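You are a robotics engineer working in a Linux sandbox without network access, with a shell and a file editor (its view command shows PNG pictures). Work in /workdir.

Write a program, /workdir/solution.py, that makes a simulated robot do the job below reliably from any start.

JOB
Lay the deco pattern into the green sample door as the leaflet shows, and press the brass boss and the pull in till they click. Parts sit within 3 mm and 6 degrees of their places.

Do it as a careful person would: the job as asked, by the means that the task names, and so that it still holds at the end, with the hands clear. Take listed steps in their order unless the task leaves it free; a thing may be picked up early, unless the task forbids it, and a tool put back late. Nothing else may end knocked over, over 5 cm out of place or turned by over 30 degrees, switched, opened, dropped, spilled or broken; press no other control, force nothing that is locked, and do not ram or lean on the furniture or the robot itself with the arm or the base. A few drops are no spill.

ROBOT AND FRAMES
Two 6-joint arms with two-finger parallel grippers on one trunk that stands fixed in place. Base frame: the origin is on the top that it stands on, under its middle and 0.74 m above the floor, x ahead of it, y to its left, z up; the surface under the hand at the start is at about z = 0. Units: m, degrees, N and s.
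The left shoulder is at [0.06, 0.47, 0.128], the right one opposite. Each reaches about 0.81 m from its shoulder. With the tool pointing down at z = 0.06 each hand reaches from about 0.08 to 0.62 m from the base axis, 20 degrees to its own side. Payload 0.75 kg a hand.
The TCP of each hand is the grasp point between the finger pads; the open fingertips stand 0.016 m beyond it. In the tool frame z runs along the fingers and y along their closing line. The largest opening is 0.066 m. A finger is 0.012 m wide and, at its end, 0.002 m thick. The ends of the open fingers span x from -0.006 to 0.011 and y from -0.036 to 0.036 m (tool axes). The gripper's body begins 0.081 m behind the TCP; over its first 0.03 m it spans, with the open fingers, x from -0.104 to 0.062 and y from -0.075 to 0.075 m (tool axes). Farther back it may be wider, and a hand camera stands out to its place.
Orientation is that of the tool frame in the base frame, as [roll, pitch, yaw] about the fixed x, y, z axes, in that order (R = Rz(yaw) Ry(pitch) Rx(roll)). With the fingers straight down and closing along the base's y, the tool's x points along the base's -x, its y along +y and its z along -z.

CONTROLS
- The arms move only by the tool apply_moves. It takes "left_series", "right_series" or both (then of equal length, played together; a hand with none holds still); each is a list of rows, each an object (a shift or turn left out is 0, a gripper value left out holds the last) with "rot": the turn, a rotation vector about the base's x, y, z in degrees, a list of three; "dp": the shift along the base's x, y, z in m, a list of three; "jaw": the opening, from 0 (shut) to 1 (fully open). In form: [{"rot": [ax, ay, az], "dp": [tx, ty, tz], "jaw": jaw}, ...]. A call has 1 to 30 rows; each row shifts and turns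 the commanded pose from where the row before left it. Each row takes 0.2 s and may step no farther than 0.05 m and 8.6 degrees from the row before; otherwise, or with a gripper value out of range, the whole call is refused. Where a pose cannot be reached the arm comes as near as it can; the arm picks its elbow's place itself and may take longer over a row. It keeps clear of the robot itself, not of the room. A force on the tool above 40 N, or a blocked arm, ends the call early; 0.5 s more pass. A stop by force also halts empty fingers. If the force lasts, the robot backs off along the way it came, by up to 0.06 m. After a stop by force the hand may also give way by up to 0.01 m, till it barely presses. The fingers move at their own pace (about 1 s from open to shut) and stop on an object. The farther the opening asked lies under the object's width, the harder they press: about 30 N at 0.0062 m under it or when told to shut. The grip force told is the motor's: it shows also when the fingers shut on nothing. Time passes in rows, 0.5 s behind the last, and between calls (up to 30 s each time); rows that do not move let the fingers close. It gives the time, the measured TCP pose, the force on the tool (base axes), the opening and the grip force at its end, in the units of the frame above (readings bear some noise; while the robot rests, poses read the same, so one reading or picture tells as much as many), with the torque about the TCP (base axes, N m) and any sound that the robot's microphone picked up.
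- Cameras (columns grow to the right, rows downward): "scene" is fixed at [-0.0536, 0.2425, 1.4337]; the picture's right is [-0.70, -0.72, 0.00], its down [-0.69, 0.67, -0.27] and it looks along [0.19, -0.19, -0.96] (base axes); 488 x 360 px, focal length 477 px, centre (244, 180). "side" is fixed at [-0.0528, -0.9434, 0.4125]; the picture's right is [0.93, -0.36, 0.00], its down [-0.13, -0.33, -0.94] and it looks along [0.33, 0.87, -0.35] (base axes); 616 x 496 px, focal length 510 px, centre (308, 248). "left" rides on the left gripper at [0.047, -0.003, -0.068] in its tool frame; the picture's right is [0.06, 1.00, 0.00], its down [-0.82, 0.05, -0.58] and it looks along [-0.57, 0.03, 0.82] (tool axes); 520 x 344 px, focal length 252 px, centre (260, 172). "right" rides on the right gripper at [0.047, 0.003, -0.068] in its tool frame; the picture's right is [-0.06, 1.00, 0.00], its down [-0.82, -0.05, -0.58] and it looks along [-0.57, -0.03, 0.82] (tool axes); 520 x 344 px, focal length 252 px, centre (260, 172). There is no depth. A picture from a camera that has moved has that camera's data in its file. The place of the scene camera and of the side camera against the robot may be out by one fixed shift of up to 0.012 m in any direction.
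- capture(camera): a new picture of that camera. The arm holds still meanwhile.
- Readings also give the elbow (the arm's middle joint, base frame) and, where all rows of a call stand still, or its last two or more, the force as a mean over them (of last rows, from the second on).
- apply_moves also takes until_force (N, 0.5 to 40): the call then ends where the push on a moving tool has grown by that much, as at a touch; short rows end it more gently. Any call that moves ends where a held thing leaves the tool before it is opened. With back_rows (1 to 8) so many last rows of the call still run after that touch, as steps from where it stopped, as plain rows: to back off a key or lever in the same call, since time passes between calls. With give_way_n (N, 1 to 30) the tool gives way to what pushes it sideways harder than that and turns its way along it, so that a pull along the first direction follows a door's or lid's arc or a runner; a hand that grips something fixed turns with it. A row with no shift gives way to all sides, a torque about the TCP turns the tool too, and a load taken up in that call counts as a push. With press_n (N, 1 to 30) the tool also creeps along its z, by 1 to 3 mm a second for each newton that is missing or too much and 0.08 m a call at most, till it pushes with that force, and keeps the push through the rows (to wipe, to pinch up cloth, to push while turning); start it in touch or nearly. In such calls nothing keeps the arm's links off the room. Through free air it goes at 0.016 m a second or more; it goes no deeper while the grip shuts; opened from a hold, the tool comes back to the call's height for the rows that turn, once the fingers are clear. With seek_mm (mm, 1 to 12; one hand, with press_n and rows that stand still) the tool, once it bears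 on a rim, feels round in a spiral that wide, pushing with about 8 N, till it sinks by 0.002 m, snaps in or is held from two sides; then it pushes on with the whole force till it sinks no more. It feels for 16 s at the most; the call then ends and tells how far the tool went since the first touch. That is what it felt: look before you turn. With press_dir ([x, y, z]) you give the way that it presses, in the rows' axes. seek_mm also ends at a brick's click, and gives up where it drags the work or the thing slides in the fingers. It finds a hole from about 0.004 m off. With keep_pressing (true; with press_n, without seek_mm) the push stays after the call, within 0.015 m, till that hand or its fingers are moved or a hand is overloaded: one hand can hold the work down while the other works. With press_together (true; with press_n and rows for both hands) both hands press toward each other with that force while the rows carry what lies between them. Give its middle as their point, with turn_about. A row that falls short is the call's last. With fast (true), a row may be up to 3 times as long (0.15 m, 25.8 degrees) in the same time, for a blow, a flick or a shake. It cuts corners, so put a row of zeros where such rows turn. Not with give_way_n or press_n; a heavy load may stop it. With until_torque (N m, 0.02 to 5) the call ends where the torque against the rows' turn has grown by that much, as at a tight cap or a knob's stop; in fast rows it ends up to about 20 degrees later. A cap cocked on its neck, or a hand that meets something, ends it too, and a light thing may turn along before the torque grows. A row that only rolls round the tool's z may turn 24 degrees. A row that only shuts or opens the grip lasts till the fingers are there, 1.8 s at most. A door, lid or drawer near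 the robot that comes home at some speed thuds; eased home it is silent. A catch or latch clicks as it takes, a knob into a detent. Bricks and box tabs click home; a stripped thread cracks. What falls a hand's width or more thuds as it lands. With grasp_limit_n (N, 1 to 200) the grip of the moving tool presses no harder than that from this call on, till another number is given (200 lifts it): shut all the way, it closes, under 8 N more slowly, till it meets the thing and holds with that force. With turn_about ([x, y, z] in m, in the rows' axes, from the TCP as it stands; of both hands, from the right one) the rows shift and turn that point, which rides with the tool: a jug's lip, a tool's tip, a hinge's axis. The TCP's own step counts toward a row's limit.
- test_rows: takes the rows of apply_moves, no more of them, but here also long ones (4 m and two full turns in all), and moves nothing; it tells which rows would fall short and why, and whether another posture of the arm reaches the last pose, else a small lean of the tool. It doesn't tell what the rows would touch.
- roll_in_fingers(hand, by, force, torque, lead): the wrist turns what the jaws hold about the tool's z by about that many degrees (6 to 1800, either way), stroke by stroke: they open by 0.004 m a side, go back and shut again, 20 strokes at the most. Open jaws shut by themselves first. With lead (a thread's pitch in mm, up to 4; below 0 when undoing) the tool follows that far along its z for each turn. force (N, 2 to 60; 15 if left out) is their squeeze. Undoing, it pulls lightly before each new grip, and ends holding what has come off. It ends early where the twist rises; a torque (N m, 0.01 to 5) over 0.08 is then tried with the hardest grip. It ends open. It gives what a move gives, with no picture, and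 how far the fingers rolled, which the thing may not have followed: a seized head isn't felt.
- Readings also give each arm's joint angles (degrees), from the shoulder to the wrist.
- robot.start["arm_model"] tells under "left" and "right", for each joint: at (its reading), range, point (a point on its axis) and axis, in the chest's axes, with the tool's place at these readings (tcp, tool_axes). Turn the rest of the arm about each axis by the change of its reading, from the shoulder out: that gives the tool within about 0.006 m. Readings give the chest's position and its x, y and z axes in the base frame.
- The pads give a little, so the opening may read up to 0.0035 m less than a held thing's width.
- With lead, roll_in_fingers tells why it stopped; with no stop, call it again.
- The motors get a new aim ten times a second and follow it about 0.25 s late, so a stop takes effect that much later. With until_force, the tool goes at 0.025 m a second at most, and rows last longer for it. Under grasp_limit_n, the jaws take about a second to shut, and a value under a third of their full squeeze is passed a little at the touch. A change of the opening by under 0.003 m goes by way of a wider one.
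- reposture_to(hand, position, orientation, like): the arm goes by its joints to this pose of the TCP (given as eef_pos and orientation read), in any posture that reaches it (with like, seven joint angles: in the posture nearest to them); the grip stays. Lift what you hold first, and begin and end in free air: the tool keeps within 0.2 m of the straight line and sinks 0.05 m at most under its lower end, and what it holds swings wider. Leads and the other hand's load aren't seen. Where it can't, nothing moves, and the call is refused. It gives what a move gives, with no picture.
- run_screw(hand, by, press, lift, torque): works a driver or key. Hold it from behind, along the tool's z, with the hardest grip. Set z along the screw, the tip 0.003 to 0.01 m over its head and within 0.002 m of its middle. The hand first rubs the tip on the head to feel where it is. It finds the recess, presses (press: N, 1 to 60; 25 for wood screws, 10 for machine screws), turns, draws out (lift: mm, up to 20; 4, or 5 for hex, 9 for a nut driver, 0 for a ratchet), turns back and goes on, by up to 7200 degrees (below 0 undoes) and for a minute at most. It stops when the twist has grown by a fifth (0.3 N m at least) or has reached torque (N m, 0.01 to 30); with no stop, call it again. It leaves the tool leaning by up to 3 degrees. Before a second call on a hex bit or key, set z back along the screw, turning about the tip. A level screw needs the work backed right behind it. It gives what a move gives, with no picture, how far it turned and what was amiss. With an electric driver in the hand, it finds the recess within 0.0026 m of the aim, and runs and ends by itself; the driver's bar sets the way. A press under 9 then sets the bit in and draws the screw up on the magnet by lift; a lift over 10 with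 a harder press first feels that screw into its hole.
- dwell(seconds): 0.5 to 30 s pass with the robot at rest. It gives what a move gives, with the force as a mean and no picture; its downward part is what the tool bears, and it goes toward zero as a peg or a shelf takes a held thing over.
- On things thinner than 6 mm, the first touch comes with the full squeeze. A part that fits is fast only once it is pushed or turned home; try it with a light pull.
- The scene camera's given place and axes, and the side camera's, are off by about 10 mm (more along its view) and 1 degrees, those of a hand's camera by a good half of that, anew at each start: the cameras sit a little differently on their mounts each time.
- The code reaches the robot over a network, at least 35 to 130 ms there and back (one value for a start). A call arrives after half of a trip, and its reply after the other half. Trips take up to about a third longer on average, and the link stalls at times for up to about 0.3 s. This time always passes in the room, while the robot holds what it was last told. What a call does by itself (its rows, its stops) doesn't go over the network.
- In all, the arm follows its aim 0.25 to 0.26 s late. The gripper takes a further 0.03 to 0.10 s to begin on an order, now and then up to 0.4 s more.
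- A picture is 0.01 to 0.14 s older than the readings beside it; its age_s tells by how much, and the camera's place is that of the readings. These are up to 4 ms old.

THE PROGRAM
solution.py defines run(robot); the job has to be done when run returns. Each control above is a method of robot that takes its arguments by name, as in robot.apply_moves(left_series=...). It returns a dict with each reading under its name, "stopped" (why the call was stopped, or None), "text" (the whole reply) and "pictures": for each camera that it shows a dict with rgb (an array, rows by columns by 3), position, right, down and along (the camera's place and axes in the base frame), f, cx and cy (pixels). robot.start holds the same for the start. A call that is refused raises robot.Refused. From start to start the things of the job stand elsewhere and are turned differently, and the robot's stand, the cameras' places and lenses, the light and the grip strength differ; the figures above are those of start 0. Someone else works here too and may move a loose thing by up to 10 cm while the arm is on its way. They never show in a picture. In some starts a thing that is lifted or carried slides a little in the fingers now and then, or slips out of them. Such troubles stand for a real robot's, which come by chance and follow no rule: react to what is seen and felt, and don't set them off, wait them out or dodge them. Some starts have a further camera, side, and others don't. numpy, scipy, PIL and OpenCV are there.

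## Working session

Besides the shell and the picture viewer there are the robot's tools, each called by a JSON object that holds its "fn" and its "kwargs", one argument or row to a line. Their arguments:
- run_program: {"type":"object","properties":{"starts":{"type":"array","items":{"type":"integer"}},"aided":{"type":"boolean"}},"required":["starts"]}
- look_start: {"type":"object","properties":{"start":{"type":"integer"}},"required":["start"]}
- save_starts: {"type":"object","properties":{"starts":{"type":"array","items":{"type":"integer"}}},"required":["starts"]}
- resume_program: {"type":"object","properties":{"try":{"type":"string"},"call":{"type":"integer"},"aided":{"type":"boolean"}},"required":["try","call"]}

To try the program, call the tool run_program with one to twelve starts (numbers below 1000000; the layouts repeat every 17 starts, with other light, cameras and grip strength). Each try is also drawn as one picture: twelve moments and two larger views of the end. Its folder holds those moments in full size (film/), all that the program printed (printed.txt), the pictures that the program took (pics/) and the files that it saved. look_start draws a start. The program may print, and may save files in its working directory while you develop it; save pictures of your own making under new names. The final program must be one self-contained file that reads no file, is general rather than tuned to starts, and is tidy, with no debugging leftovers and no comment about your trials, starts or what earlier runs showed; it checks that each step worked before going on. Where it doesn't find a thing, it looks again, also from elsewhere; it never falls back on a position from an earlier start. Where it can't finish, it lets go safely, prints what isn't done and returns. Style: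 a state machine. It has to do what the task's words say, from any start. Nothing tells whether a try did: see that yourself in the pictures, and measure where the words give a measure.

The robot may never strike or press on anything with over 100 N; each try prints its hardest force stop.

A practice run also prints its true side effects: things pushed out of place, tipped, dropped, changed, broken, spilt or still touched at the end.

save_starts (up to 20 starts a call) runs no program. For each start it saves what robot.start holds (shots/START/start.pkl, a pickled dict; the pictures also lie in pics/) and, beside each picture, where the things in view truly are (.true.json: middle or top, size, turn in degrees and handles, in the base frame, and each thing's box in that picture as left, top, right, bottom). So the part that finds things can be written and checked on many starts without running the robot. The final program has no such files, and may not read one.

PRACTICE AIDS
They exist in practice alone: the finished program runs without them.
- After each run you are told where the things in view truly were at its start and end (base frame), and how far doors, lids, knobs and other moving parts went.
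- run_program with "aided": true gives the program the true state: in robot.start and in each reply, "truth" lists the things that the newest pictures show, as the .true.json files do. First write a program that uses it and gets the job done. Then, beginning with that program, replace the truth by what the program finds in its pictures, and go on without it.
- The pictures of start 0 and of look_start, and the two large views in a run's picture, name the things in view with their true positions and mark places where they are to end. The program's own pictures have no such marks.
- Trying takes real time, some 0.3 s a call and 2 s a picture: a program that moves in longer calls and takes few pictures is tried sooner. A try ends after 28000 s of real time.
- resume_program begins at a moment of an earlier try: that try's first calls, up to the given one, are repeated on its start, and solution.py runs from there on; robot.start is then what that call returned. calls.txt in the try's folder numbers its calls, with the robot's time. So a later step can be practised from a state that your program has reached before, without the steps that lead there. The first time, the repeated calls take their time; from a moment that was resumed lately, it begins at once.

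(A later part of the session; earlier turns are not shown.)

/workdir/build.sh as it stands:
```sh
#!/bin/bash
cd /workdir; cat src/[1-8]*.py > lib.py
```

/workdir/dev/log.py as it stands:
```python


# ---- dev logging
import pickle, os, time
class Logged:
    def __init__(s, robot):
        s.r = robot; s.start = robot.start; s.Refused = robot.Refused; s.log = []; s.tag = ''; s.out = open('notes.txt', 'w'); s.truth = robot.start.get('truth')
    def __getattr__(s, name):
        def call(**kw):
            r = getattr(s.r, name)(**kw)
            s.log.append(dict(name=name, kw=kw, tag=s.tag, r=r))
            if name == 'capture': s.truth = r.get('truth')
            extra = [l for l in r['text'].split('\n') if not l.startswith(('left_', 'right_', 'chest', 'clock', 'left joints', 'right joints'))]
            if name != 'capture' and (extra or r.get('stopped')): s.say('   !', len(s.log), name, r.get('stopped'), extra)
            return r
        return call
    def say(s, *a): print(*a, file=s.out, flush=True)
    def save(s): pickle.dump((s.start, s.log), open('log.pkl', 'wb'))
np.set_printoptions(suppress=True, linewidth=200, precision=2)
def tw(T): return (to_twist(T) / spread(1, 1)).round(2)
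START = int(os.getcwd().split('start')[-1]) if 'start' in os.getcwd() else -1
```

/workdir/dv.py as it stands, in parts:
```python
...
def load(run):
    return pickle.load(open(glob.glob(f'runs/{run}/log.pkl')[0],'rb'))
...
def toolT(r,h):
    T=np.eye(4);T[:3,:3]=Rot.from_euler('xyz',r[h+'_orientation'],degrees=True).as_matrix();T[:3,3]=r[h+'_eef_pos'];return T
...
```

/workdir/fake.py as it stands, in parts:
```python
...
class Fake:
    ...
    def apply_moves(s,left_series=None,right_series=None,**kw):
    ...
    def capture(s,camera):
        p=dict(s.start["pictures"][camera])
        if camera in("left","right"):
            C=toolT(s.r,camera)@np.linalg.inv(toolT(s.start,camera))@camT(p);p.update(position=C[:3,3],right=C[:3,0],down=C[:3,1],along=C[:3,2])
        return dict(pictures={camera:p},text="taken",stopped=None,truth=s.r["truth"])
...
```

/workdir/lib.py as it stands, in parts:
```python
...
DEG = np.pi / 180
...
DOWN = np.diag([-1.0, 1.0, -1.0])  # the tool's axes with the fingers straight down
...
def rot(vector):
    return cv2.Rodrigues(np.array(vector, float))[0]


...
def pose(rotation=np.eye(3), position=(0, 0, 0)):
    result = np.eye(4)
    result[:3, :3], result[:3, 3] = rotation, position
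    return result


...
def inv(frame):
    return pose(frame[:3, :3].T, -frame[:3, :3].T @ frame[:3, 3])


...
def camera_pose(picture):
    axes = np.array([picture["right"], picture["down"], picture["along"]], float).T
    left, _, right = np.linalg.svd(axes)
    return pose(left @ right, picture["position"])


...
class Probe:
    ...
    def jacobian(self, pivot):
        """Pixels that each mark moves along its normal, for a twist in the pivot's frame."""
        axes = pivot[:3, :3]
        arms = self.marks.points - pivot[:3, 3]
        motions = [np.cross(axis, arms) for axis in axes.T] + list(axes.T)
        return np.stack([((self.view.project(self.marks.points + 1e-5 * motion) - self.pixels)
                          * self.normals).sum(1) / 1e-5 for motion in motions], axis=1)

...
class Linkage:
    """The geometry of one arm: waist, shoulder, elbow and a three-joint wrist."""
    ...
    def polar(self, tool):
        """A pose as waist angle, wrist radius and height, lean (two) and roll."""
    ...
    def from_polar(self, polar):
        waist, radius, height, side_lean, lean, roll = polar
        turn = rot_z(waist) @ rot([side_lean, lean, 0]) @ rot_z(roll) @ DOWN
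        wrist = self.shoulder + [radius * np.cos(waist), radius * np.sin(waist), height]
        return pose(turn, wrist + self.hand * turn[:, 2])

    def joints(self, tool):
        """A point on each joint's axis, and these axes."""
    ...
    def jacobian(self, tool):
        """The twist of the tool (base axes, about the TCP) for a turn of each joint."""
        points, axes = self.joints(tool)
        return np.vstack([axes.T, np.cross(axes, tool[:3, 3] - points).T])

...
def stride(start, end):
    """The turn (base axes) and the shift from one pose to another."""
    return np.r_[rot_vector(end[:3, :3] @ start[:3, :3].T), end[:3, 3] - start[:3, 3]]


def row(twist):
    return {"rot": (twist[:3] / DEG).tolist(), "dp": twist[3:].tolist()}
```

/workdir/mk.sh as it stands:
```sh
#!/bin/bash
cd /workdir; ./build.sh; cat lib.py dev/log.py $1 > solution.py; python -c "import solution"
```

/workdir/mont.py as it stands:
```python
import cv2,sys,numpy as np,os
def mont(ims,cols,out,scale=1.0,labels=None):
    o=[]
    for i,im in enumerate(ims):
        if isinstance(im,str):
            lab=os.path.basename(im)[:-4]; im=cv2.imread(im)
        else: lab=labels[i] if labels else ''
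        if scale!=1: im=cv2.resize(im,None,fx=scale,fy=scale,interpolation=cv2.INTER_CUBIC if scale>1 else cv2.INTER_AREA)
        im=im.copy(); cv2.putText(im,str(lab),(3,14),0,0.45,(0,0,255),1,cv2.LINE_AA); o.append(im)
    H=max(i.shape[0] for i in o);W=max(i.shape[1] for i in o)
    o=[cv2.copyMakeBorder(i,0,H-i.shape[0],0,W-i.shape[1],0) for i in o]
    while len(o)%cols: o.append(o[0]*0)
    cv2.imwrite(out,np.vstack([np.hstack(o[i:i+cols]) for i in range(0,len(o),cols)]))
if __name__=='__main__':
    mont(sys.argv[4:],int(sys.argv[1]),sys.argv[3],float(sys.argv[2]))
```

```bash
cd /workdir && grep -n first runs/007_start6/notes.txt | cut -c1-60; awk '/^first/{n++} n==3' runs/007_start6/notes.txt | sed 's/\] 0\.[0-9]* \[/] [/; s/true \[[^]]*\]//' | cut -c1-190 | awk '{$1=$1};1'
```

```text
9:first       read [-0.22  1.24 14.43  5.52 17.24 -0.02] tru
83:first       read [ -0.92  -0.   -57.   -77.91 115.18   8.
167:first       read [ 0.09 -0.08  0.05 -1.67 -0.92  2.38] t
237:first       read [ 0.14  0.06  0.2  -1.36  0.47  0.33] t
first read [ 0.09 -0.08 0.05 -1.67 -0.92 2.38] [58.4 24.3 88.7 -3.6 68.6 -1.9] [-0.2 -0.6 -1. ]
ax3 +1.0 read [ 0.12 -0.1 0.05 -1.54 -0.78 2.62] [58.4 24.3 88.7 -3.6 68.6 -1.9] [-1. -0.5 -1.1]
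ax3 +1.0 read [ 0.28 -0.22 0.01 -0.87 -0.32 3.69] [58.4 24.3 88.5 -3.6 68.6 -1.9] [-1.7 -1.3 -0.8]
ax3 +1.0 read [ 0.32 -0.25 0.02 -0.54 -0.07 3.93] [58.4 24.3 88.5 -3.6 68.6 -1.9] [-1.6 -2.3 -1. ]
ax3 +0.5 read [ 0.59 -0.4 0.02 0.87 1.14 5.52] [58.3 24.3 88. -3.6 68.7 -2. ] [-3.1 -3.4 -0.2]
ax3 -0.5 read [ 0.6 -0.41 0.01 0.88 1.15 5.63] [58.3 24.3 88. -3.6 68.7 -2. ] [-0.2 0.1 0.1]
ax3 -1.0 read [ 0.61 -0.42 0.01 0.99 1.16 5.64] [58.3 24.3 88. -3.6 68.7 -2. ] [0.6 0.8 0.1]
ax3 -1.0 read [ 0.6 -0.42 0.01 0.99 1.15 5.63] [58.3 24.3 88. -3.6 68.7 -2. ] [ 0.1 0.7 -0.9]
ax3 -1.0 read [ 0.6 -0.41 0.01 0.88 1.05 5.53] [58.3 24.3 88. -3.6 68.7 -2. ] [1.8 2.3 0. ]
ax3 -1.0 read [ 0.52 -0.36 0.11 0.15 0.9 5.24] [58.4 24.3 88.2 -3.6 68.7 -2. ] [2.4 3.4 0.6]
ax3 -1.0 read [ 0.5 -0.33 0.14 -1.53 1.79 5.02] [58.6 24.3 88.2 -3.6 68.7 -1.8] [1.9 2.9 0.6]
ax3 +0.5 read [ 0.48 -0.33 0.14 -1.64 1.68 5.01] [58.6 24.2 88.2 -3.6 68.7 -1.8] [ 1.1 2.7 -0.2]
ax3 +0.5 read [ 0.48 -0.33 0.15 -1.74 1.68 5.01] [58.6 24.2 88.3 -3.6 68.7 -1.8] [-0.2 -0.1 -0.7]
ax3 +0.5 read [ 0.49 -0.33 0.14 -1.73 1.68 5.11] [58.6 24.2 88.2 -3.6 68.7 -1.8] [-0.6 0.2 -0.6]
ax3 +0.5 read [ 0.5 -0.34 0.04 -0.94 1.35 5.12] [58.5 24.2 88.2 -3.6 68.7 -1.8] [ 0.5 0.5 -0.5]
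ax4 +1.0 read [ 0.51 -0.35 0.04 -0.94 1.36 5.23] [58.5 24.2 88.2 -3.6 68.7 -1.8] [-0.6 -2.1 -1.1]
ax4 +1.0 read [ 0.53 -0.36 0.04 -0.71 1.88 6.06] [58.5 24.2 88. -3.6 68.9 -1.8] [-0.9 -2.8 -0.6]
ax4 +1.0 read [ 0.71 -0.47 0.05 0.12 2.98 7.96] [58.5 24.2 87.7 -3.6 69. -1.8] [-2.5 -3.3 -0.3]
ax4 +0.5 read [ 0.72 -0.48 0.05 0.13 3.1 8.07] [58.5 24.2 87.6 -3.6 69. -1.8] [-1.3 -2.8 0.4]
ax4 -0.5 read [ 0.73 -0.49 0.05 0.24 3.21 8.08] [58.5 24.3 87.6 -3.6 69. -1.8] [-0.5 -2.1 0.9]
ax4 -1.0 read [ 0.73 -0.49 0.06 0.24 3.31 8.08] [58.5 24.3 87.6 -3.6 69. -1.8] [-0.1 -0.7 0.1]
ax4 -1.0 read [ 0.77 -0.51 0.06 0.27 3.36 7.82] [58.5 24.3 87.6 -3.6 68.9 -1.8] [0.9 3. 0.5]
ax4 -1.0 read [ 0.75 -0.5 0.03 0.37 3.02 7.6 ] [58.5 24.3 87.7 -3.6 68.9 -1.8] [1. 2.3 0.5]
ax4 -1.0 read [ 0.73 -0.49 0.03 0.36 2.9 7.48] [58.5 24.3 87.7 -3.6 68.9 -1.8] [1.5 0.9 1.2]
ax4 -1.0 read [ 0.53 -0.36 -0.01 0.53 1.26 6.16] [58.3 24.3 88. -3.6 68.9 -2. ] [1. 3.7 1. ]
ax4 +0.5 read [ 0.54 -0.38 -0.01 0.15 0.97 5.37] [58.3 24.2 88.2 -3.6 68.7 -2. ] [ 2.4 2.1 -0.1]
ax4 +0.5 read [ 0.53 -0.38 -0.01 0.15 0.96 5.26] [58.3 24.2 88.2 -3.6 68.7 -2. ] [ 0.6 0.5 -0.3]
ax4 +0.5 read [ 0.53 -0.38 -0. 0.15 0.97 5.27] [58.3 24.2 88.2 -3.6 68.7 -2. ] [0.1 0.6 0.2]
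ax4 +0.5 read [ 0.53 -0.39 -0. 0.15 0.87 5.27] [58.3 24.2 88.2 -3.6 68.7 -2. ] [-0.1 0.2 -0.1]
ax5 +1.0 read [ 0.53 -0.38 -0. 0.15 0.87 5.27] [58.3 24.2 88.2 -3.6 68.7 -2. ] [0.7 2.2 0.1]
ax5 +1.0 read [ 0.44 -0.33 0.01 -0.13 0.57 5.37] [58.3 24.2 88.2 -3.6 68.8 -2. ] [-1.5 -0.5 -0.4]
ax5 +1.0 read [ 0.38 -0.25 0.02 -0.23 0.4 5.59] [58.3 24.2 88.2 -3.6 68.9 -2. ] [ 0.1 -0.7 -1.3]
ax5 +0.5 read [ 0.38 -0.26 0.02 -0.23 0.4 5.79] [58.3 24.2 88.2 -3.6 68.9 -2. ] [-0.1 0. -0.5]
ax5 -0.5 read [ 0.39 -0.26 0.02 -0.22 0.42 5.9 ] [58.3 24.2 88.2 -3.6 68.9 -2. ] [ 1.2 1.8 -0.5]
ax5 -1.0 read [ 0.4 -0.27 0.03 -0.22 0.43 6.01] [58.3 24.2 88.2 -3.6 69. -2. ] [ 0.1 -1.3 -0.2]
ax5 -1.0 read [ 0.42 -0.28 0.03 -0.21 0.55 6.13] [58.4 24.2 88.2 -3.6 69. -2. ] [ 0.7 -0.9 0.5]
ax5 -1.0 read [ 0.48 -0.32 0.03 -0.06 0.72 6.19] [58.4 24.2 88.2 -3.6 68.9 -2. ] [0. 0.1 0.7]
ax5 -1.0 read [ 0.6 -0.43 0.01 0.39 1.16 6.14] [58.4 24.2 88.1 -3.6 68.7 -2. ] [-0.1 -0.3 0.6]
ax5 -1.0 read [ 0.76 -0.5 0.03 0.58 1.65 6.1 ] [58.4 24.2 88.2 -3.6 68.5 -2. ] [0.7 0.4 1.3]
ax5 +0.5 read [ 0.75 -0.5 0.03 0.57 1.54 5.99] [58.4 24.2 88.2 -3.6 68.5 -2. ] [ 1.2 1.5 -0.2]
ax5 +0.5 read [ 0.74 -0.49 0.03 0.46 1.43 5.88] [58.4 24.2 88.2 -3.6 68.5 -2. ] [ 0.9 1.1 -0.2]
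ax5 +0.5 read [ 0.73 -0.48 0.03 0.45 1.42 5.87] [58.4 24.2 88.2 -3.6 68.5 -2. ] [-0.1 -0.1 -1. ]
ax5 +0.5 read [ 0.73 -0.48 0.03 0.44 1.41 5.86] [58.4 24.2 88.2 -3.6 68.5 -2. ] [ 1. 1.7 -0.9]
ax2 +1.0 read [ 0.75 -0.41 0.44 -0.03 1.52 5.74] [58.4 24.2 88.2 -3.5 68.5 -2.4] [0.9 1.8 0. ]
ax2 +1.0 read [ 0.54 -0.45 0.62 0.18 0.93 5.77] [58.4 24.2 88.2 -3.7 68.7 -2.5] [ 0.2 -1.1 -0.6]
ax2 +1.0 read [ 0.59 -0.38 1.58 0. 1. 5.84] [58.4 24.2 88.2 -3.6 68.7 -3.5] [-0.6 -0.2 -1.1]
ax2 +0.5 read [ 0.59 -0.38 1.58 0. 1. 5.94] [58.4 24.2 88.2 -3.6 68.7 -3.5] [ 0. -1.5 -0.8]
ax2 -0.5 read [ 0.6 -0.38 1.58 0. 1.01 6.05] [58.4 24.2 88.2 -3.6 68.7 -3.5] [-1. -1.5 -0.3]
ax2 -1.0 read [ 0.77 -0.48 1.36 0.29 1.63 6.14] [58.4 24.1 88.2 -3.6 68.5 -3.3] [ 1.9 1.9 -0.3]
ax2 -1.0 read [ 0.57 -0.51 0.87 0.07 1.08 5.91] [58.4 24.1 88.2 -3.7 68.6 -2.7] [ 0.1 -1. -0.5]
ax2 -1.0 read [ 0.57 -0.39 0.74 -0.28 1.02 5.96] [58.4 24.1 88.2 -3.6 68.7 -2.6] [ 1. -0.8 -0.1]
ax2 -1.0 read [ 0.55 -0.25 0.15 -0.42 0.86 6.02] [58.4 24.1 88.2 -3.5 68.8 -2.1] [-0.9 -0.9 -0.4]
ax2 -1.0 read [ 0.58 -0.46 -0.85 -0.27 1.16 5.98] [58.4 24.1 88.2 -3.8 68.7 -1. ] [-0.1 0.1 0. ]
ax2 +0.5 read [ 0.6 -0.44 -0.86 -0.29 1.17 5.99] [58.4 24.1 88.2 -3.7 68.7 -1. ] [-0.3 -0.9 -0.7]
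ax2 +0.5 read [ 0.67 -0.37 -0.4 -0.59 1.27 6.1 ] [58.4 24.1 88.2 -3.6 68.7 -1.5] [-0.3 0.1 -1. ]
ax2 +0.5 read [ 0.67 -0.37 -0.41 -0.59 1.27 6.1 ] [58.4 24.1 88.2 -3.6 68.7 -1.5] [-0.6 -0.8 -0.9]
ax2 +0.5 read [ 0.59 -0.49 -0.23 -0.48 1.14 6.07] [58.5 24.1 88.2 -3.7 68.7 -1.6] [-0.1 0.6 0. ]
kick read [ 0.22 -0.39 -0.04 -2.17 -0.31 3.41] [58.6 24.1 88.9 -3.9 68.4 -1.6] [-0.1 -1.7 -1. ]
dither read [ 0.66 -0.57 0.37 -0.11 1.67 6.03] [58.5 24.1 88.2 -3.7 68.6 -2.2] [0.1 0. 0.2]
kick read [ 0.6 -0. 0.33 -0.42 1.82 4.27] [58.3 24.5 88. -3.2 68.8 -2.5] [ 2. 3.1 -0.7]
dither read [ 0.45 -0.4 0.13 -0.54 2.03 4.31] [58.5 24.4 88.1 -3.7 68.7 -1.9] [1.2 2.6 0.2]
kick read [ 0.1 -0.32 -0.18 -0.33 -1.8 1.49] [58.3 24.3 89.1 -3.9 68.2 -1.7] [-0.9 -0.9 -2.1]
dither read [ 0.45 -0.33 0.08 -0.58 0.22 3.47] [58.4 24.3 88.5 -3.6 68.4 -2. ] [-1.4 -1.7 -0.7]
kick read [ 0.67 -0.39 0.28 0.27 2.05 5.07] [58.4 24.4 87.9 -3.4 68.6 -2.2] [2. 2.7 0.1]
dither read [ 0.33 -0.17 0.04 0.37 -0.05 3.7 ] [58.3 24.4 88.3 -3.6 68.7 -2.1] [1.2 0.1 0. ]
kick read [ 0.36 -0.49 0.26 -0.12 0.37 2.65] [58.4 24.4 88.6 -4. 68.3 -1.9] [-2.2 -3. -1. ]
dither read [ 0.59 -0.32 0.22 -0.28 1.54 4.08] [58.4 24.4 88.3 -3.5 68.5 -2.1] [1.1 0.9 0.7]
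kick read [ 0.76 -0.42 0.07 0.87 3.17 5.77] [58.4 24.5 87.7 -3.3 68.7 -2.4] [ 1.5 3.5 -0.1]
dither read [ 0.37 -0.32 0.17 -0.76 1.26 3.01] [58.5 24.5 88.3 -3.7 68.5 -1.9] [ 0.2 0.8 -0.9]
! 457 apply_moves None ['right hand out of reach, approached as far as the arm can: row 8 (row 8: the arm is stretched; short by 0.003 m and 1.0 degrees)']
```

```bash
cd /workdir && cat > t8.py <<'E'
from dv import *
from lib import *
import sys
np.set_printoptions(suppress=True,linewidth=200,precision=2)
def history(run,h):
    st,log=load(run);K=Linkage(st,h);M=inv(toolT(st,h))@camera_pose(st['pictures'][h])
    C=toolT(st,h);C[:3,:3]=DOWN;out=[]
    for i,l in enumerate(log):
        if l['name']=='apply_moves' and h+'_series' in l['kw']:
            C0=C.copy()
            for r in l['kw'][h+'_series']:
                C=pose(rot(np.array(r.get('rot',[0,0,0]))*DEG)@C[:3,:3],C[:3,3]+r.get('dp',[0,0,0]))
            T=toolT(l['r'],h);T2=T
            if i+1<len(log) and log[i+1]['name']=='capture' and log[i+1]['kw']['camera']==h: T2=camera_pose(log[i+1]['r']['pictures'][h])@inv(M)
            J=K.jacobian(T);w=np.r_[l['r'][h+'_moment'],l['r'].get(h+'_mean force',l['r'][h+'_contact_force'])]
            out.append(dict(i=i,tag=l['tag'],T=T,T2=T2,C=C,J=J,step=np.linalg.solve(J,stride(C0,C))/DEG,lag=np.linalg.solve(J,stride(T2,C))/DEG,late=np.linalg.solve(J,stride(T,T2))/DEG,tau=J.T@w,text=l['r']['text'],kw=l['kw'],r=l['r'],K=K))
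    return out
if __name__=='__main__':
    H=history('007_start6','right')
    for a,o in list(zip(H,H[1:]))[2:52]:
        print(o['i'],'cmd',o['step'][:3],o['step'][4].round(2),'moved',(np.linalg.solve(o['J'],stride(a['T2'],o['T2']))/DEG)[[0,1,2,4]],'lag',o['lag'],'tau',o['tau'][[0,1,2,4]])
E
python t8.py | awk '{$1=$1};1'
```

```text
305 cmd [22.48 3.31 -2.64] -0.27 moved [22.31 3.22 -2.21 -0.3 ] lag [-0.07 -0.13 1.09 -0.22 -1.59 -0.02] tau [-0.01 -0.02 0.73 0.23]
307 cmd [-21.19 43.61 -33.97] -9.04 moved [-20.71 43.59 -33.82 -8.64] lag [-0.27 0.31 0.42 -0.24 -1.89 -0.02] tau [-0.04 0.24 1.02 0.64]
309 cmd [ 9.1 8.93 -12.95] -10.63 moved [ 8.35 8.92 -12.41 -11.32] lag [-0.24 -0.08 0.63 -0.16 -1.92 0.07] tau [0.01 0.27 0.97 0.69]
311 cmd [-15.71 29.26 -47.07] 18.43 moved [-16.34 29.42 -47.04 18.37] lag [-0.08 0.12 -0.08 0.25 -1.21 -0.29] tau [-0.11 0.58 1.53 1.1 ]
313 cmd [ 2.89 4.57 -6.94] -3.63 moved [ 1.82 5.26 -7.01 -3.68] lag [-0.15 -0.28 -0.53 0.26 -0.69 0.27] tau [-0.06 -0.13 -0.58 -0.51]
315 cmd [ 1.33 -15.74 24.87] -1.05 moved [ -0.04 -15.03 23.46 -0.21] lag [ 0.12 -1.15 0.81 -0.27 -1.32 0.36] tau [ 0.05 0.07 -1.26 -1.05]
316 cmd [0.8 0.43 5.77] -8.25 moved [ 0.8 -0.1 6.69 -8.41] lag [ 0.12 -0.65 -0.05 -0.29 -1.19 0.41] tau [ 0.04 -0.01 -1.26 -0.85]
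317 cmd [-0. 0.53 -0.93] 0.16 moved [ 0.12 -0.01 -0.53 0.19] lag [-0.01 -0.09 -0.46 -0.27 -1.23 0.33] tau [-0.05 0.55 0.76 0.35]
319 cmd [-0.11 0.09 -0.15] 0.05 moved [-0. -0.01 -0.03 0. ] lag [-0.11 0.01 -0.58 -0.27 -1.18 0.22] tau [0.24 0.63 0.67 0.25]
321 cmd [-0.11 0.09 -0.15] 0.05 moved [-0.03 -0.06 -0.12 -0.01] lag [-0.19 0.17 -0.61 -0.26 -1.12 0.1 ] tau [0.34 0.52 0.88 0.42]
323 cmd [-0.11 0.09 -0.15] 0.05 moved [-0.02 0.02 -0.08 0.01] lag [-0.28 0.25 -0.68 -0.25 -1.08 0.02] tau [-0. 0.62 1.14 0.54]
325 cmd [-0.05 0.05 -0.08] 0.03 moved [-0.07 0.01 -0.34 0.01] lag [-0.26 0.29 -0.42 -0.26 -1.07 0.04] tau [0.34 0.31 1.4 0.82]
327 cmd [ 0.05 -0.05 0.08] -0.03 moved [-0. -0.01 -0. 0. ] lag [-0.2 0.26 -0.35 -0.26 -1.1 0.09] tau [ 0.09 -0.05 -0.02 0. ]
329 cmd [ 0.11 -0.09 0.15] -0.05 moved [-0.01 0.01 -0.01 -0. ] lag [-0.08 0.16 -0.18 -0.26 -1.15 0.21] tau [-0.02 -0.06 -0.29 -0.15]
331 cmd [ 0.11 -0.09 0.15] -0.05 moved [ 0. 0. -0. 0.] lag [ 0.02 0.06 -0.03 -0.26 -1.2 0.31] tau [ 0.14 0.41 0.09 -0.09]
333 cmd [ 0.11 -0.09 0.15] -0.05 moved [ 0. -0.01 0.05 -0.02] lag [ 0.13 -0.02 0.08 -0.26 -1.23 0.42] tau [-0.13 -0.18 -0.9 -0.57]
335 cmd [ 0.11 -0.09 0.15] -0.05 moved [ 0.07 -0.02 0.08 0.02] lag [ 0.17 -0.09 0.15 -0.26 -1.31 0.56] tau [-0.04 -0.48 -1.41 -0.77]
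337 cmd [ 0.11 -0.09 0.15] -0.05 moved [0.23 0.01 0.02 0. ] lag [ 0.04 -0.2 0.28 -0.27 -1.36 0.47] tau [ 0.01 -0.49 -1.24 -0.68]
339 cmd [-0.05 0.05 -0.08] 0.03 moved [ 0. -0.02 0.03 -0. ] lag [-0.02 -0.14 0.17 -0.27 -1.33 0.42] tau [ 0.25 -0.07 -0.82 -0.55]
341 cmd [-0.05 0.05 -0.08] 0.03 moved [ 0.01 -0.01 0.02 -0.01] lag [-0.08 -0.08 0.08 -0.27 -1.3 0.35] tau [0.06 0.3 0.23 0.01]
343 cmd [-0.05 0.05 -0.08] 0.03 moved [-0. -0.01 -0.01 0.01] lag [-0.14 -0.02 0.01 -0.27 -1.28 0.29] tau [ 0.29 0.22 0.15 -0.04]
345 cmd [-0.05 0.05 -0.08] 0.03 moved [-0.11 0.02 -0.03 -0. ] lag [-0.09 0.01 -0.04 -0.27 -1.26 0.24] tau [-0.11 0.26 -0. -0.06]
347 cmd [ 0.07 0.15 -0.25] 0.1 moved [-0. -0.01 -0. 0. ] lag [-0.02 0.17 -0.29 -0.26 -1.16 0.3 ] tau [-0.31 0.56 0.89 0.35]
349 cmd [ 0.07 0.15 -0.25] 0.1 moved [ 0.01 0.02 -0.21 0.15] lag [ 0.03 0.3 -0.33 -0.26 -1.21 0.35] tau [-0.33 0.35 0.96 0.47]
351 cmd [ 0.07 0.15 -0.25] 0.1 moved [-0.02 -0.02 -0.36 0.17] lag [ 0.12 0.47 -0.22 -0.26 -1.28 0.43] tau [0.15 0.28 1.26 0.71]
353 cmd [ 0.03 0.08 -0.12] 0.05 moved [ 0.01 0. -0.03 0.01] lag [ 0.14 0.55 -0.32 -0.26 -1.24 0.46] tau [-0.17 -0.09 0.74 0.51]
355 cmd [-0.03 -0.08 0.12] -0.05 moved [-0. 0.02 -0.03 -0. ] lag [ 0.11 0.45 -0.16 -0.26 -1.29 0.43] tau [-0.32 -0.25 0.42 0.44]
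357 cmd [-0.07 -0.15 0.25] -0.1 moved [ 0.01 0.02 -0.02 0.01] lag [ 0.04 0.28 0.11 -0.26 -1.4 0.37] tau [-0.11 -0.01 0.17 0.13]
359 cmd [-0.07 -0.15 0.25] -0.1 moved [-0. 0. 0.05 -0.1 ] lag [-0.02 0.13 0.31 -0.27 -1.41 0.31] tau [ 0.37 -0.33 -0.99 -0.52]
361 cmd [-0.07 -0.15 0.25] -0.1 moved [-0.03 -0.01 0.06 -0.03] lag [-0.06 -0.01 0.5 -0.27 -1.48 0.26] tau [ 0.18 -0.33 -0.85 -0.44]
363 cmd [-0.07 -0.15 0.25] -0.1 moved [-0.01 0. 0.02 -0. ] lag [-0.12 -0.17 0.73 -0.27 -1.58 0.21] tau [-0.38 -0.57 -0.74 -0.23]
365 cmd [-0.07 -0.15 0.25] -0.1 moved [-0.13 0.01 0.25 -0.03] lag [-0.05 -0.33 0.72 -0.28 -1.65 0.24] tau [ 0.53 -0.64 -1.38 -0.69]
367 cmd [ 0.03 0.08 -0.12] 0.05 moved [ 0.03 -0.03 0.22 -0.2 ] lag [-0.05 -0.22 0.38 -0.26 -1.4 0.24] tau [-0.4 -0.05 -0.83 -0.5 ]
369 cmd [ 0.03 0.08 -0.12] 0.05 moved [ 0. 0.01 0.01 -0.01] lag [-0.02 -0.15 0.25 -0.25 -1.34 0.26] tau [-0.07 0.14 -0.1 -0.1 ]
371 cmd [ 0.03 0.08 -0.12] 0.05 moved [ 0. -0. 0. -0.] lag [ 0.02 -0.07 0.12 -0.25 -1.29 0.29] tau [ 0.14 -0.11 -0.21 -0.1 ]
373 cmd [ 0.03 0.08 -0.12] 0.05 moved [-0.01 -0.02 0.03 -0.01] lag [ 0.06 0.02 -0.03 -0.25 -1.22 0.33] tau [ 0.07 0.03 -0.02 -0.03]
375 cmd [-0. -0.07 -0.09] 0.16 moved [ 0. 0. -0. 0.] lag [ 0.06 -0.06 -0.11 -0.24 -1.07 0.32] tau [ 0.28 -0.14 -0.68 -0.4 ]
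377 cmd [ 0. -0.07 -0.09] 0.16 moved [ 0.01 -0.01 0. 0.12] lag [ 0.05 -0.11 -0.2 -0.24 -1.02 0.31] tau [0.46 0.17 0.4 0.15]
379 cmd [-0. -0.07 -0.09] 0.16 moved [-0.01 0.01 -0.06 0.15] lag [ 0.06 -0.2 -0.23 -0.26 -1.01 0.34] tau [-0.22 0.53 0.43 0.01]
381 cmd [-0. -0.04 -0.04] 0.08 moved [-0. -0.02 -0.01 0.02] lag [ 0.06 -0.21 -0.26 -0.26 -0.95 0.33] tau [ 0.04 0.13 0.06 -0.09]
383 cmd [-0. 0.04 0.04] -0.08 moved [-0. -0.01 -0. 0. ] lag [ 0.06 -0.17 -0.22 -0.26 -1.04 0.34] tau [-0.04 0.15 -0.48 -0.37]
385 cmd [0. 0.07 0.09] -0.16 moved [ 0. -0.01 -0. 0. ] lag [ 0.06 -0.08 -0.13 -0.27 -1.2 0.35] tau [-0.37 0.11 0.34 0.17]
387 cmd [-0. 0.07 0.09] -0.16 moved [ 0.01 -0. -0.02 0. ] lag [ 0.05 -0. -0.02 -0.27 -1.36 0.36] tau [-0.49 -0.15 0.03 0.13]
389 cmd [0. 0.07 0.09] -0.16 moved [-0. -0.01 -0. -0.06] lag [ 0.06 0.08 0.07 -0.28 -1.46 0.38] tau [-0.01 -0.23 -0.13 0.08]
391 cmd [0. 0.07 0.09] -0.16 moved [-0.01 0.01 -0. -0.17] lag [ 0.06 0.14 0.16 -0.25 -1.45 0.36] tau [-0.04 -0.11 0.07 0.2 ]
393 cmd [0. 0.07 0.09] -0.16 moved [ 0. -0.01 0.03 -0.19] lag [ 0.06 0.23 0.22 -0.28 -1.42 0.4 ] tau [-0.22 -0.56 -0.51 -0.06]
395 cmd [ 0. -0.04 -0.04] 0.08 moved [-0.01 -0. 0.03 -0.01] lag [ 0.06 0.19 0.15 -0.28 -1.33 0.4 ] tau [-0.08 0.06 -0.45 -0.29]
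397 cmd [ 0. -0.04 -0.04] 0.08 moved [ 0. -0.01 0.04 -0.01] lag [ 0.06 0.16 0.06 -0.28 -1.24 0.39] tau [-0.11 0.07 -0.32 -0.21]
399 cmd [ 0. -0.04 -0.04] 0.08 moved [-0. 0. -0. 0.01] lag [ 0.06 0.12 0.03 -0.27 -1.17 0.38] tau [ 0.02 0.37 0.23 -0.07]
401 cmd [ 0. -0.04 -0.04] 0.08 moved [-0. 0. -0. 0.01] lag [ 0.06 0.08 -0.01 -0.27 -1.09 0.38] tau [ 0.03 0.24 -0.41 -0.43]
```

```bash
cd /workdir && sed -n 44,64p runs/007_start4/calls.txt | cut -c1-150; python - <<'E'
import pickle
ks=set()
for s in (4,0):
    st,log=pickle.load(open(f'runs/007_start{s}/log.pkl','rb'))
    for l in log: ks|=set(l['r'].keys())
print(ks)
E
cat > t9.py <<'E'
from dv import *
st,log=load('007_start4')
def caps(tag): return [l['r']['pictures'][l['kw']['camera']]['rgb'][...,::-1] for l in log if l['name']=='capture' and l['tag'].startswith(tag)]
ims=[caps('press28 round')[0],caps('servo gold')[1],caps('servo long cream')[1],caps('servo short')[1],caps('servo orange')[1],caps('servo brass')[1]]
mont(ims,2,'v/a.png',1.3)
ims=[i[40:260,160:360] for i in caps('pullview')]+[caps('down brass')[0][40:260,160:360],caps('lifted brass')[0][40:260,160:360]]
mont(ims,4,'v/b.png',1.8)
E
python t9.py
```

```text
44 54.0 s capture
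45 55.0 s apply_moves
46 55.1 s capture
47 56.0 s apply_moves
48 56.2 s capture
49 57.1 s apply_moves
50 57.2 s capture
51 58.2 s apply_moves
52 58.3 s capture
53 59.2 s apply_moves
54 59.4 s capture
55 60.3 s apply_moves
56 60.4 s capture
57 62.2 s apply_moves
58 62.3 s capture
59 64.0 s apply_moves
60 64.2 s capture
61 65.9 s apply_moves
62 66.0 s capture
63 67.8 s apply_moves
64 67.9 s capture
{'left_grip_width', 'left_orientation', "right joints allow a turn about the tool's z of", 'clock', 'right_contact_force', 'chest position', "left joints allow a turn about the tool's z of", 'stopped', 'left_elbow', 'chest axes', 'text', 'right_orientation', 'right_joint angles', 'left_contact_force', 'right_elbow', 'left_eef_pos', 'right_mean force', 'pictures', 'right_moment', 'right_grasp_force', 'truth', 'right_grip_width', 'right_eef_pos', 'right hand out of reach, approached as far as the arm can', 'left_grasp_force', 'left_mean force', 'taken', 'left_moment', 'left_joint angles', 'stopped in row 1 (left hand)'}
```

View /workdir/v/a.png

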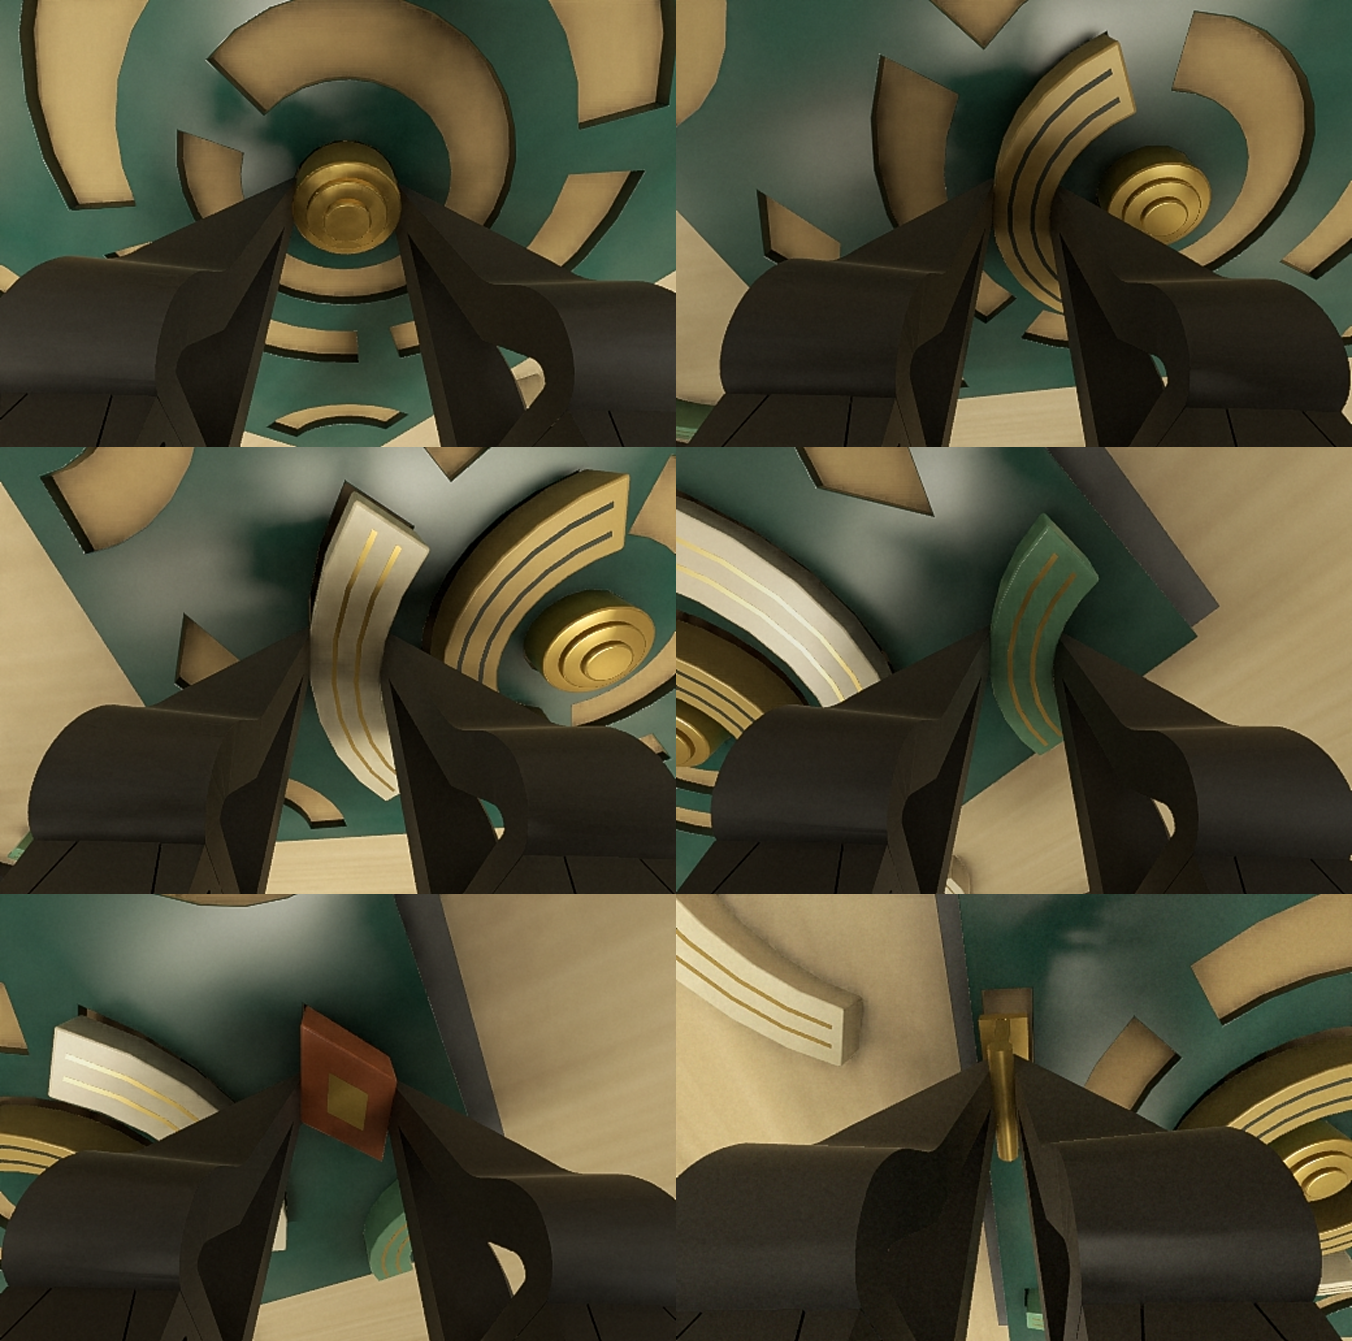

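View /workdir/v/b.png

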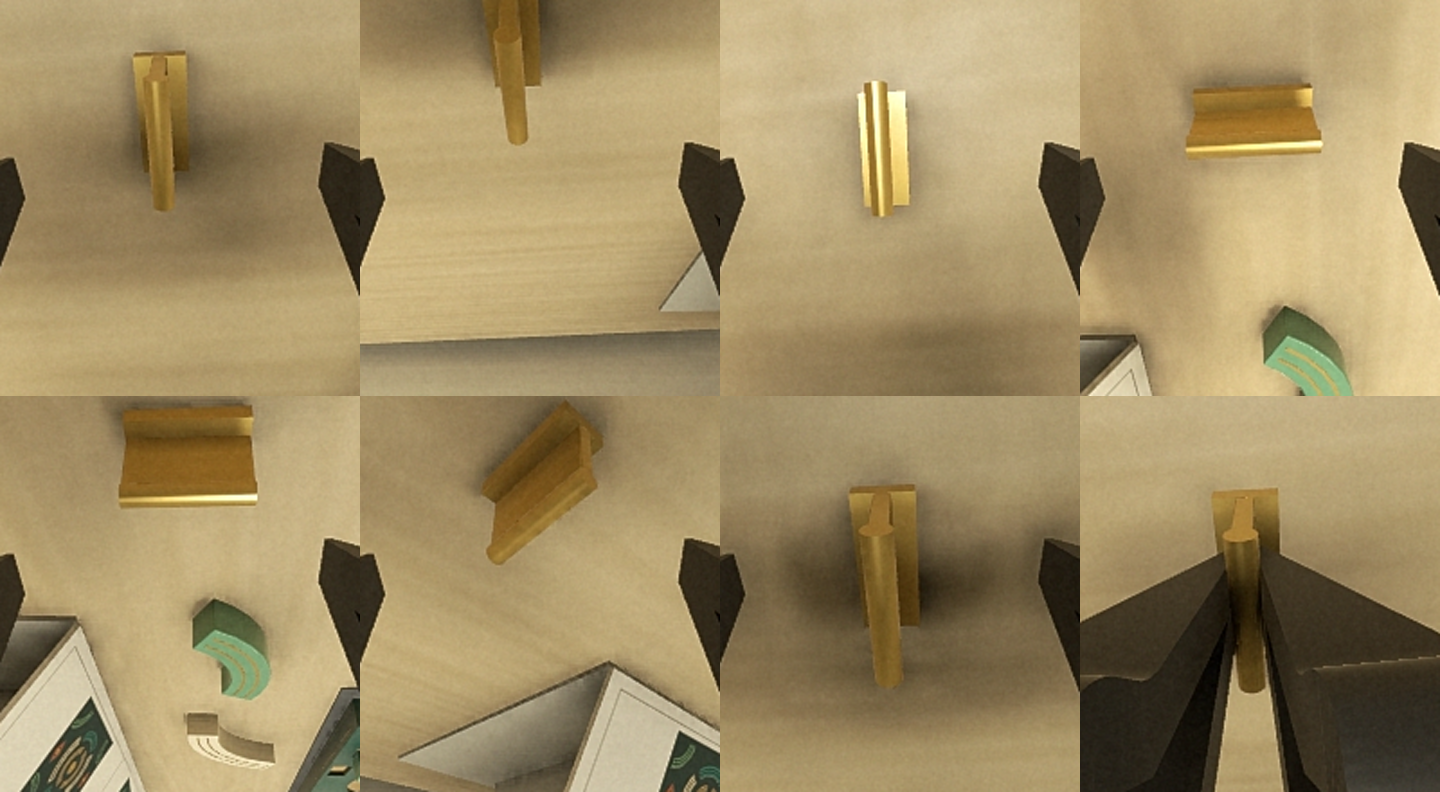

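```bash
cd /workdir && cat > dev/exp2.py <<'E'

def run(robot):
    R = Logged(robot); r = robot.start
    def T(h): return pose(Rotation.from_euler('xyz', r[h + '_orientation'], degrees=True).as_matrix(), r[h + '_eef_pos'])
    def go(rows, **kw):
        nonlocal r
        r = R.apply_moves(left_series=rows, **kw); R.say(kw, r['left_eef_pos'], np.array(r['left_eef_pos']) * 1000, r['left_orientation'], r['left_contact_force'], r['left_grip_width'])
    go([{'dp': [0, 0, .012]}, {}, {}]); go([{'jaw': .7}]); go([{'dp': [0, 0, .02]}, {'dp': [0, 0, .01]}, {}, {}]); go([{'jaw': 0}])
    R.capture(camera='left'); R.say([t['centre'] for t in R.truth if 'boss' in t['name']])
    for n in (6, 14, 22, 30):
        go([{}] * 10, press_n=n)
    R.capture(camera='left'); R.say([t['centre'] for t in R.truth if 'boss' in t['name']])
    for i in range(6):
        go([{'dp': [0, 0, -.004]}, {}, {}])
        if r['stopped']: break
    go([{'dp': [0, 0, .04]}] * 3); R.capture(camera='left'); R.say([t['centre'] for t in R.truth if 'boss' in t['name']])
    st = pickle.load(open('/workdir/shots/4/start.pkl', 'rb'))
    K = {h: Linkage(st, h) for h in ('left', 'right')}
    goal = {'left': [-.3, .55, .15, 0, 0, .2], 'right': [.5, .40, .15, 0, 0, .2]}
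    rows = {}
    for h in K:
        P = [K[h].from_polar(p) for p in np.linspace(K[h].polar(T(h)), goal[h], 27)]; rows[h] = [row(stride(a, b)) for a, b in zip(P, P[1:])]
    def both(rows, tag):
        nonlocal r
        R.tag = tag; r = R.apply_moves(left_series=rows['left'], right_series=rows['right'])
    both(rows, 'goto')
    for i in range(8): both({h: [{}] * 4 for h in K}, 'still')
    for j in (1, 2, 0, 4):
        ax = {h: K[h].joints(T(h)) for h in K}; p = {h: T(h)[:3, 3] for h in K}
        for d in [.12] * 12 + [-.12] * 22 + [.12] * 12:
            rows = {}
            for h in K:
                o, a = ax[h][0][j], ax[h][1][j]; q = o + rot(a * d * DEG) @ (p[h] - o); rows[h] = [row(np.r_[a * d * DEG, q - p[h]])] + [{}] * 3; p[h] = q
            both(rows, f'j{j} {d}')
    R.save()
E
./mk.sh dev/exp2.py
```

```text
(no output)
```

{"fn": "resume_program", "kwargs": {
  "try": "007_start4",
  "call": 63,
  "aided": true
}}

```text
start 4: the program ran to its end; ended at 369 s after 206 calls; force stops 1, the hardest at 44 N; side effects: deco boss is still touched; picture: runs/008_start4/film.png
truly, at the start (base frame, m): gold half ring middle [0.058, 0.261, 0.009], turned 93.0 degrees; gold half ring middle [0.268, -0.442, 0.009], turned -19.0 degrees; long teal arc middle [0.319, -0.269, 0.009], turned -52.0 degrees; long teal arc middle [0.544, 0.379, 0.009], turned 100.0 degrees; long cream arc middle [0.331, 0.316, 0.009], turned 100.0 degrees; long cream arc middle [0.506, -0.084, 0.009], turned -60.0 degrees; short green arc middle [0.159, 0.31, 0.009], turned 78.0 degrees; short green arc middle [0.315, 0.475, 0.009], turned -42.0 degrees; short green arc middle [0.167, -0.285, 0.009], turned 123.0 degrees; short green arc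 middle [0.499, -0.239, 0.009], turned 102.0 degrees; orange diamond middle [0.466, 0.372, 0.009], turned 57.0 degrees; orange diamond middle [0.418, -0.287, 0.009], turned 41.0 degrees; round brass boss middle [0.403, 0.253, 0.011], turned -20.0 degrees; brass tab pull middle [0.513, -0.362, 0.015], turned 177.0 degrees; sample door middle [0.3, 0.01, 0.012], turned -90.0 degrees
truly, at the end (base frame, m): gold half ring middle [0.058, 0.261, 0.009], turned 93.0 degrees; gold half ring middle [0.268, -0.442, 0.009], turned -19.0 degrees; long teal arc middle [0.319, -0.269, 0.009], turned -52.0 degrees; long teal arc middle [0.544, 0.379, 0.009], turned 100.0 degrees; long cream arc middle [0.331, 0.316, 0.009], turned 100.0 degrees; long cream arc middle [0.506, -0.084, 0.009], turned -60.0 degrees; short green arc middle [0.159, 0.31, 0.009], turned 78.0 degrees; short green arc middle [0.315, 0.475, 0.009], turned -42.0 degrees; short green arc middle [0.167, -0.285, 0.009], turned 123.0 degrees; short green arc middle [0.499, -0.239, 0.009], turned 102.0 degrees; orange diamond middle [0.466, 0.372, 0.009], turned 57.0 degrees; orange diamond middle [0.418, -0.287, 0.009], turned 41.0 degrees; round brass boss middle [0.581, 0.311, 0.059], turned 40.0 degrees; brass tab pull middle [0.513, -0.362, 0.015], turned 177.0 degrees; sample door middle [0.3, 0.01, 0.012], turned -90.0 degrees; leaflet middle [0.687, -0.068, 0.133], turned -95.0 degrees
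```

```bash
cd /workdir && cut -c1-400 runs/008_start4/notes.txt | head -30; cat > t10.py <<'E'
from dv import *
from lib import *
import sys
st,log=load(sys.argv[1]);s0=pickle.load(open('shots/4/start.pkl','rb'))
img=np.full((1000,1500,3),255,np.uint8)
for hi,h in enumerate(('left','right')):
    K=Linkage(s0,h);L=[l for l in log if l['tag']=='goto' or l['tag'][:1] in('s','j')]
    T0=toolT(L[0]['r'],h);J=K.jacobian(T0);C=np.zeros(6);q=[];c=[];tau=[]
    for l in L[1:]:
        r=l['kw'][h+'_series'][0];C=C+np.r_[np.array(r.get('rot',[0,0,0]))*DEG,r.get('dp',[0,0,0])];T=toolT(l['r'],h)
        c.append(np.linalg.solve(J,C)/DEG);q.append(np.linalg.solve(J,stride(T0,T))/DEG);tau.append(J.T@np.r_[l['r'][h+'_moment'],l['r'][h+'_mean force']])
    c,q,tau=map(np.array,(c,q,tau))
    for k,j in enumerate((0,1,2,4)):
        y0=hi*500+k*122+65;cv2.line(img,(0,y0),(1500,y0),(200,200,200));cv2.putText(img,f'{h} j{j}',(2,y0-30),0,.5,(0,0,0))
        for a,col,sc in((c[:,j],(0,160,0),36),(q[:,j],(255,0,0),36),(tau[:,j],(0,0,255),18)):
            cv2.polylines(img,[np.c_[np.arange(len(a))*1500/len(a),y0-a*sc].astype(np.int32)],False,col,1,cv2.LINE_AA)
cv2.imwrite('v/a.png',img)
E
python t10.py 008_start4
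```

```text
{} [0.3014, 0.006, 0.0374] [301.4   6.   37.4] [-177.5, -1.0, 120.5] [-3.7, 7.7, 12.1] 0.0316
{} [0.2962, 0.0032, 0.0378] [296.2   3.2  37.8] [-177.1, -1.0, 120.0] [0.0, -0.9, 0.1] 0.0464
{} [0.2996, 0.0084, 0.0484] [299.6   8.4  48.4] [-177.6, -2.7, 120.2] [-2.3, 2.8, -2.1] 0.0468
{} [0.2999, 0.0082, 0.051] [299.9   8.2  51. ] [-177.6, -2.7, 120.2] [-2.5, 3.4, 0.7] 0.0224
[[0.3, 0.01, 0.029]]
   ! 6 apply_moves None ['heard: snap']
{'press_n': 6} [0.2999, 0.0071, 0.0484] [299.9   7.1  48.4] [-177.5, -2.2, 120.1] [-1.2, 1.9, 4.9] 0.0224
{'press_n': 14} [0.3, 0.007, 0.0483] [300.    7.   48.3] [-177.5, -2.0, 120.1] [-3.0, 5.6, 13.5] 0.0224
{'press_n': 22} [0.3, 0.007, 0.0481] [300.    7.   48.1] [-177.5, -1.6, 120.1] [-5.7, 10.1, 23.0] 0.0224
{'press_n': 30} [0.3002, 0.0069, 0.048] [300.2   6.9  48. ] [-177.5, -1.3, 120.1] [-8.1, 14.7, 30.9] 0.0224
[[0.3, 0.009, 0.027]]
   ! 11 apply_moves stopped in row 3 (left hand): the force on the tool passed its limit at 44 N (the readings are from after the stop); the commanded pose is now the measured one ['stops so far: 1, the hardest at 44 N', 'stopped in row 3 (left hand): the force on the tool passed its limit at 44 N (the readings are from after the stop); the commanded pose is now the measured one']
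{} [0.3001, 0.0068, 0.0483] [300.1   6.8  48.3] [-177.5, -1.2, 120.1] [0.2, -0.2, 3.4] 0.0224
   ! 12 apply_moves None ['heard: pop', 'stops so far: 1, the hardest at 44 N']
{} [0.3012, 0.0047, 0.1584] [301.2   4.7 158.4] [-177.4, -2.0, 119.8] [-0.9, 0.0, -2.5] 0.0224
[[0.301, 0.008, 0.139]]
   ! 14 apply_moves None ['stops so far: 1, the hardest at 44 N']
   ! 15 apply_moves None ['stops so far: 1, the hardest at 44 N']
   ! 16 apply_moves None ['stops so far: 1, the hardest at 44 N']
   ! 17 apply_moves None ['stops so far: 1, the hardest at 44 N']
   ! 18 apply_moves None ['stops so far: 1, the hardest at 44 N']
   ! 19 apply_moves None ['stops so far: 1, the hardest at 44 N']
   ! 20 apply_moves None ['stops so far: 1, the hardest at 44 N']
   ! 21 apply_moves None ['stops so far: 1, the hardest at 44 N']
   ! 22 apply_moves None ['stops so far: 1, the hardest at 44 N']
   ! 23 apply_moves None ['stops so far: 1, the hardest at 44 N']
   ! 24 apply_moves None ['stops so far: 1, the hardest at 44 N']
   ! 25 apply_moves None ['stops so far: 1, the hardest at 44 N']
   ! 26 apply_moves None ['stops so far: 1, the hardest at 44 N']
   ! 27 apply_moves None ['stops so far: 1, the hardest at 44 N']
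```

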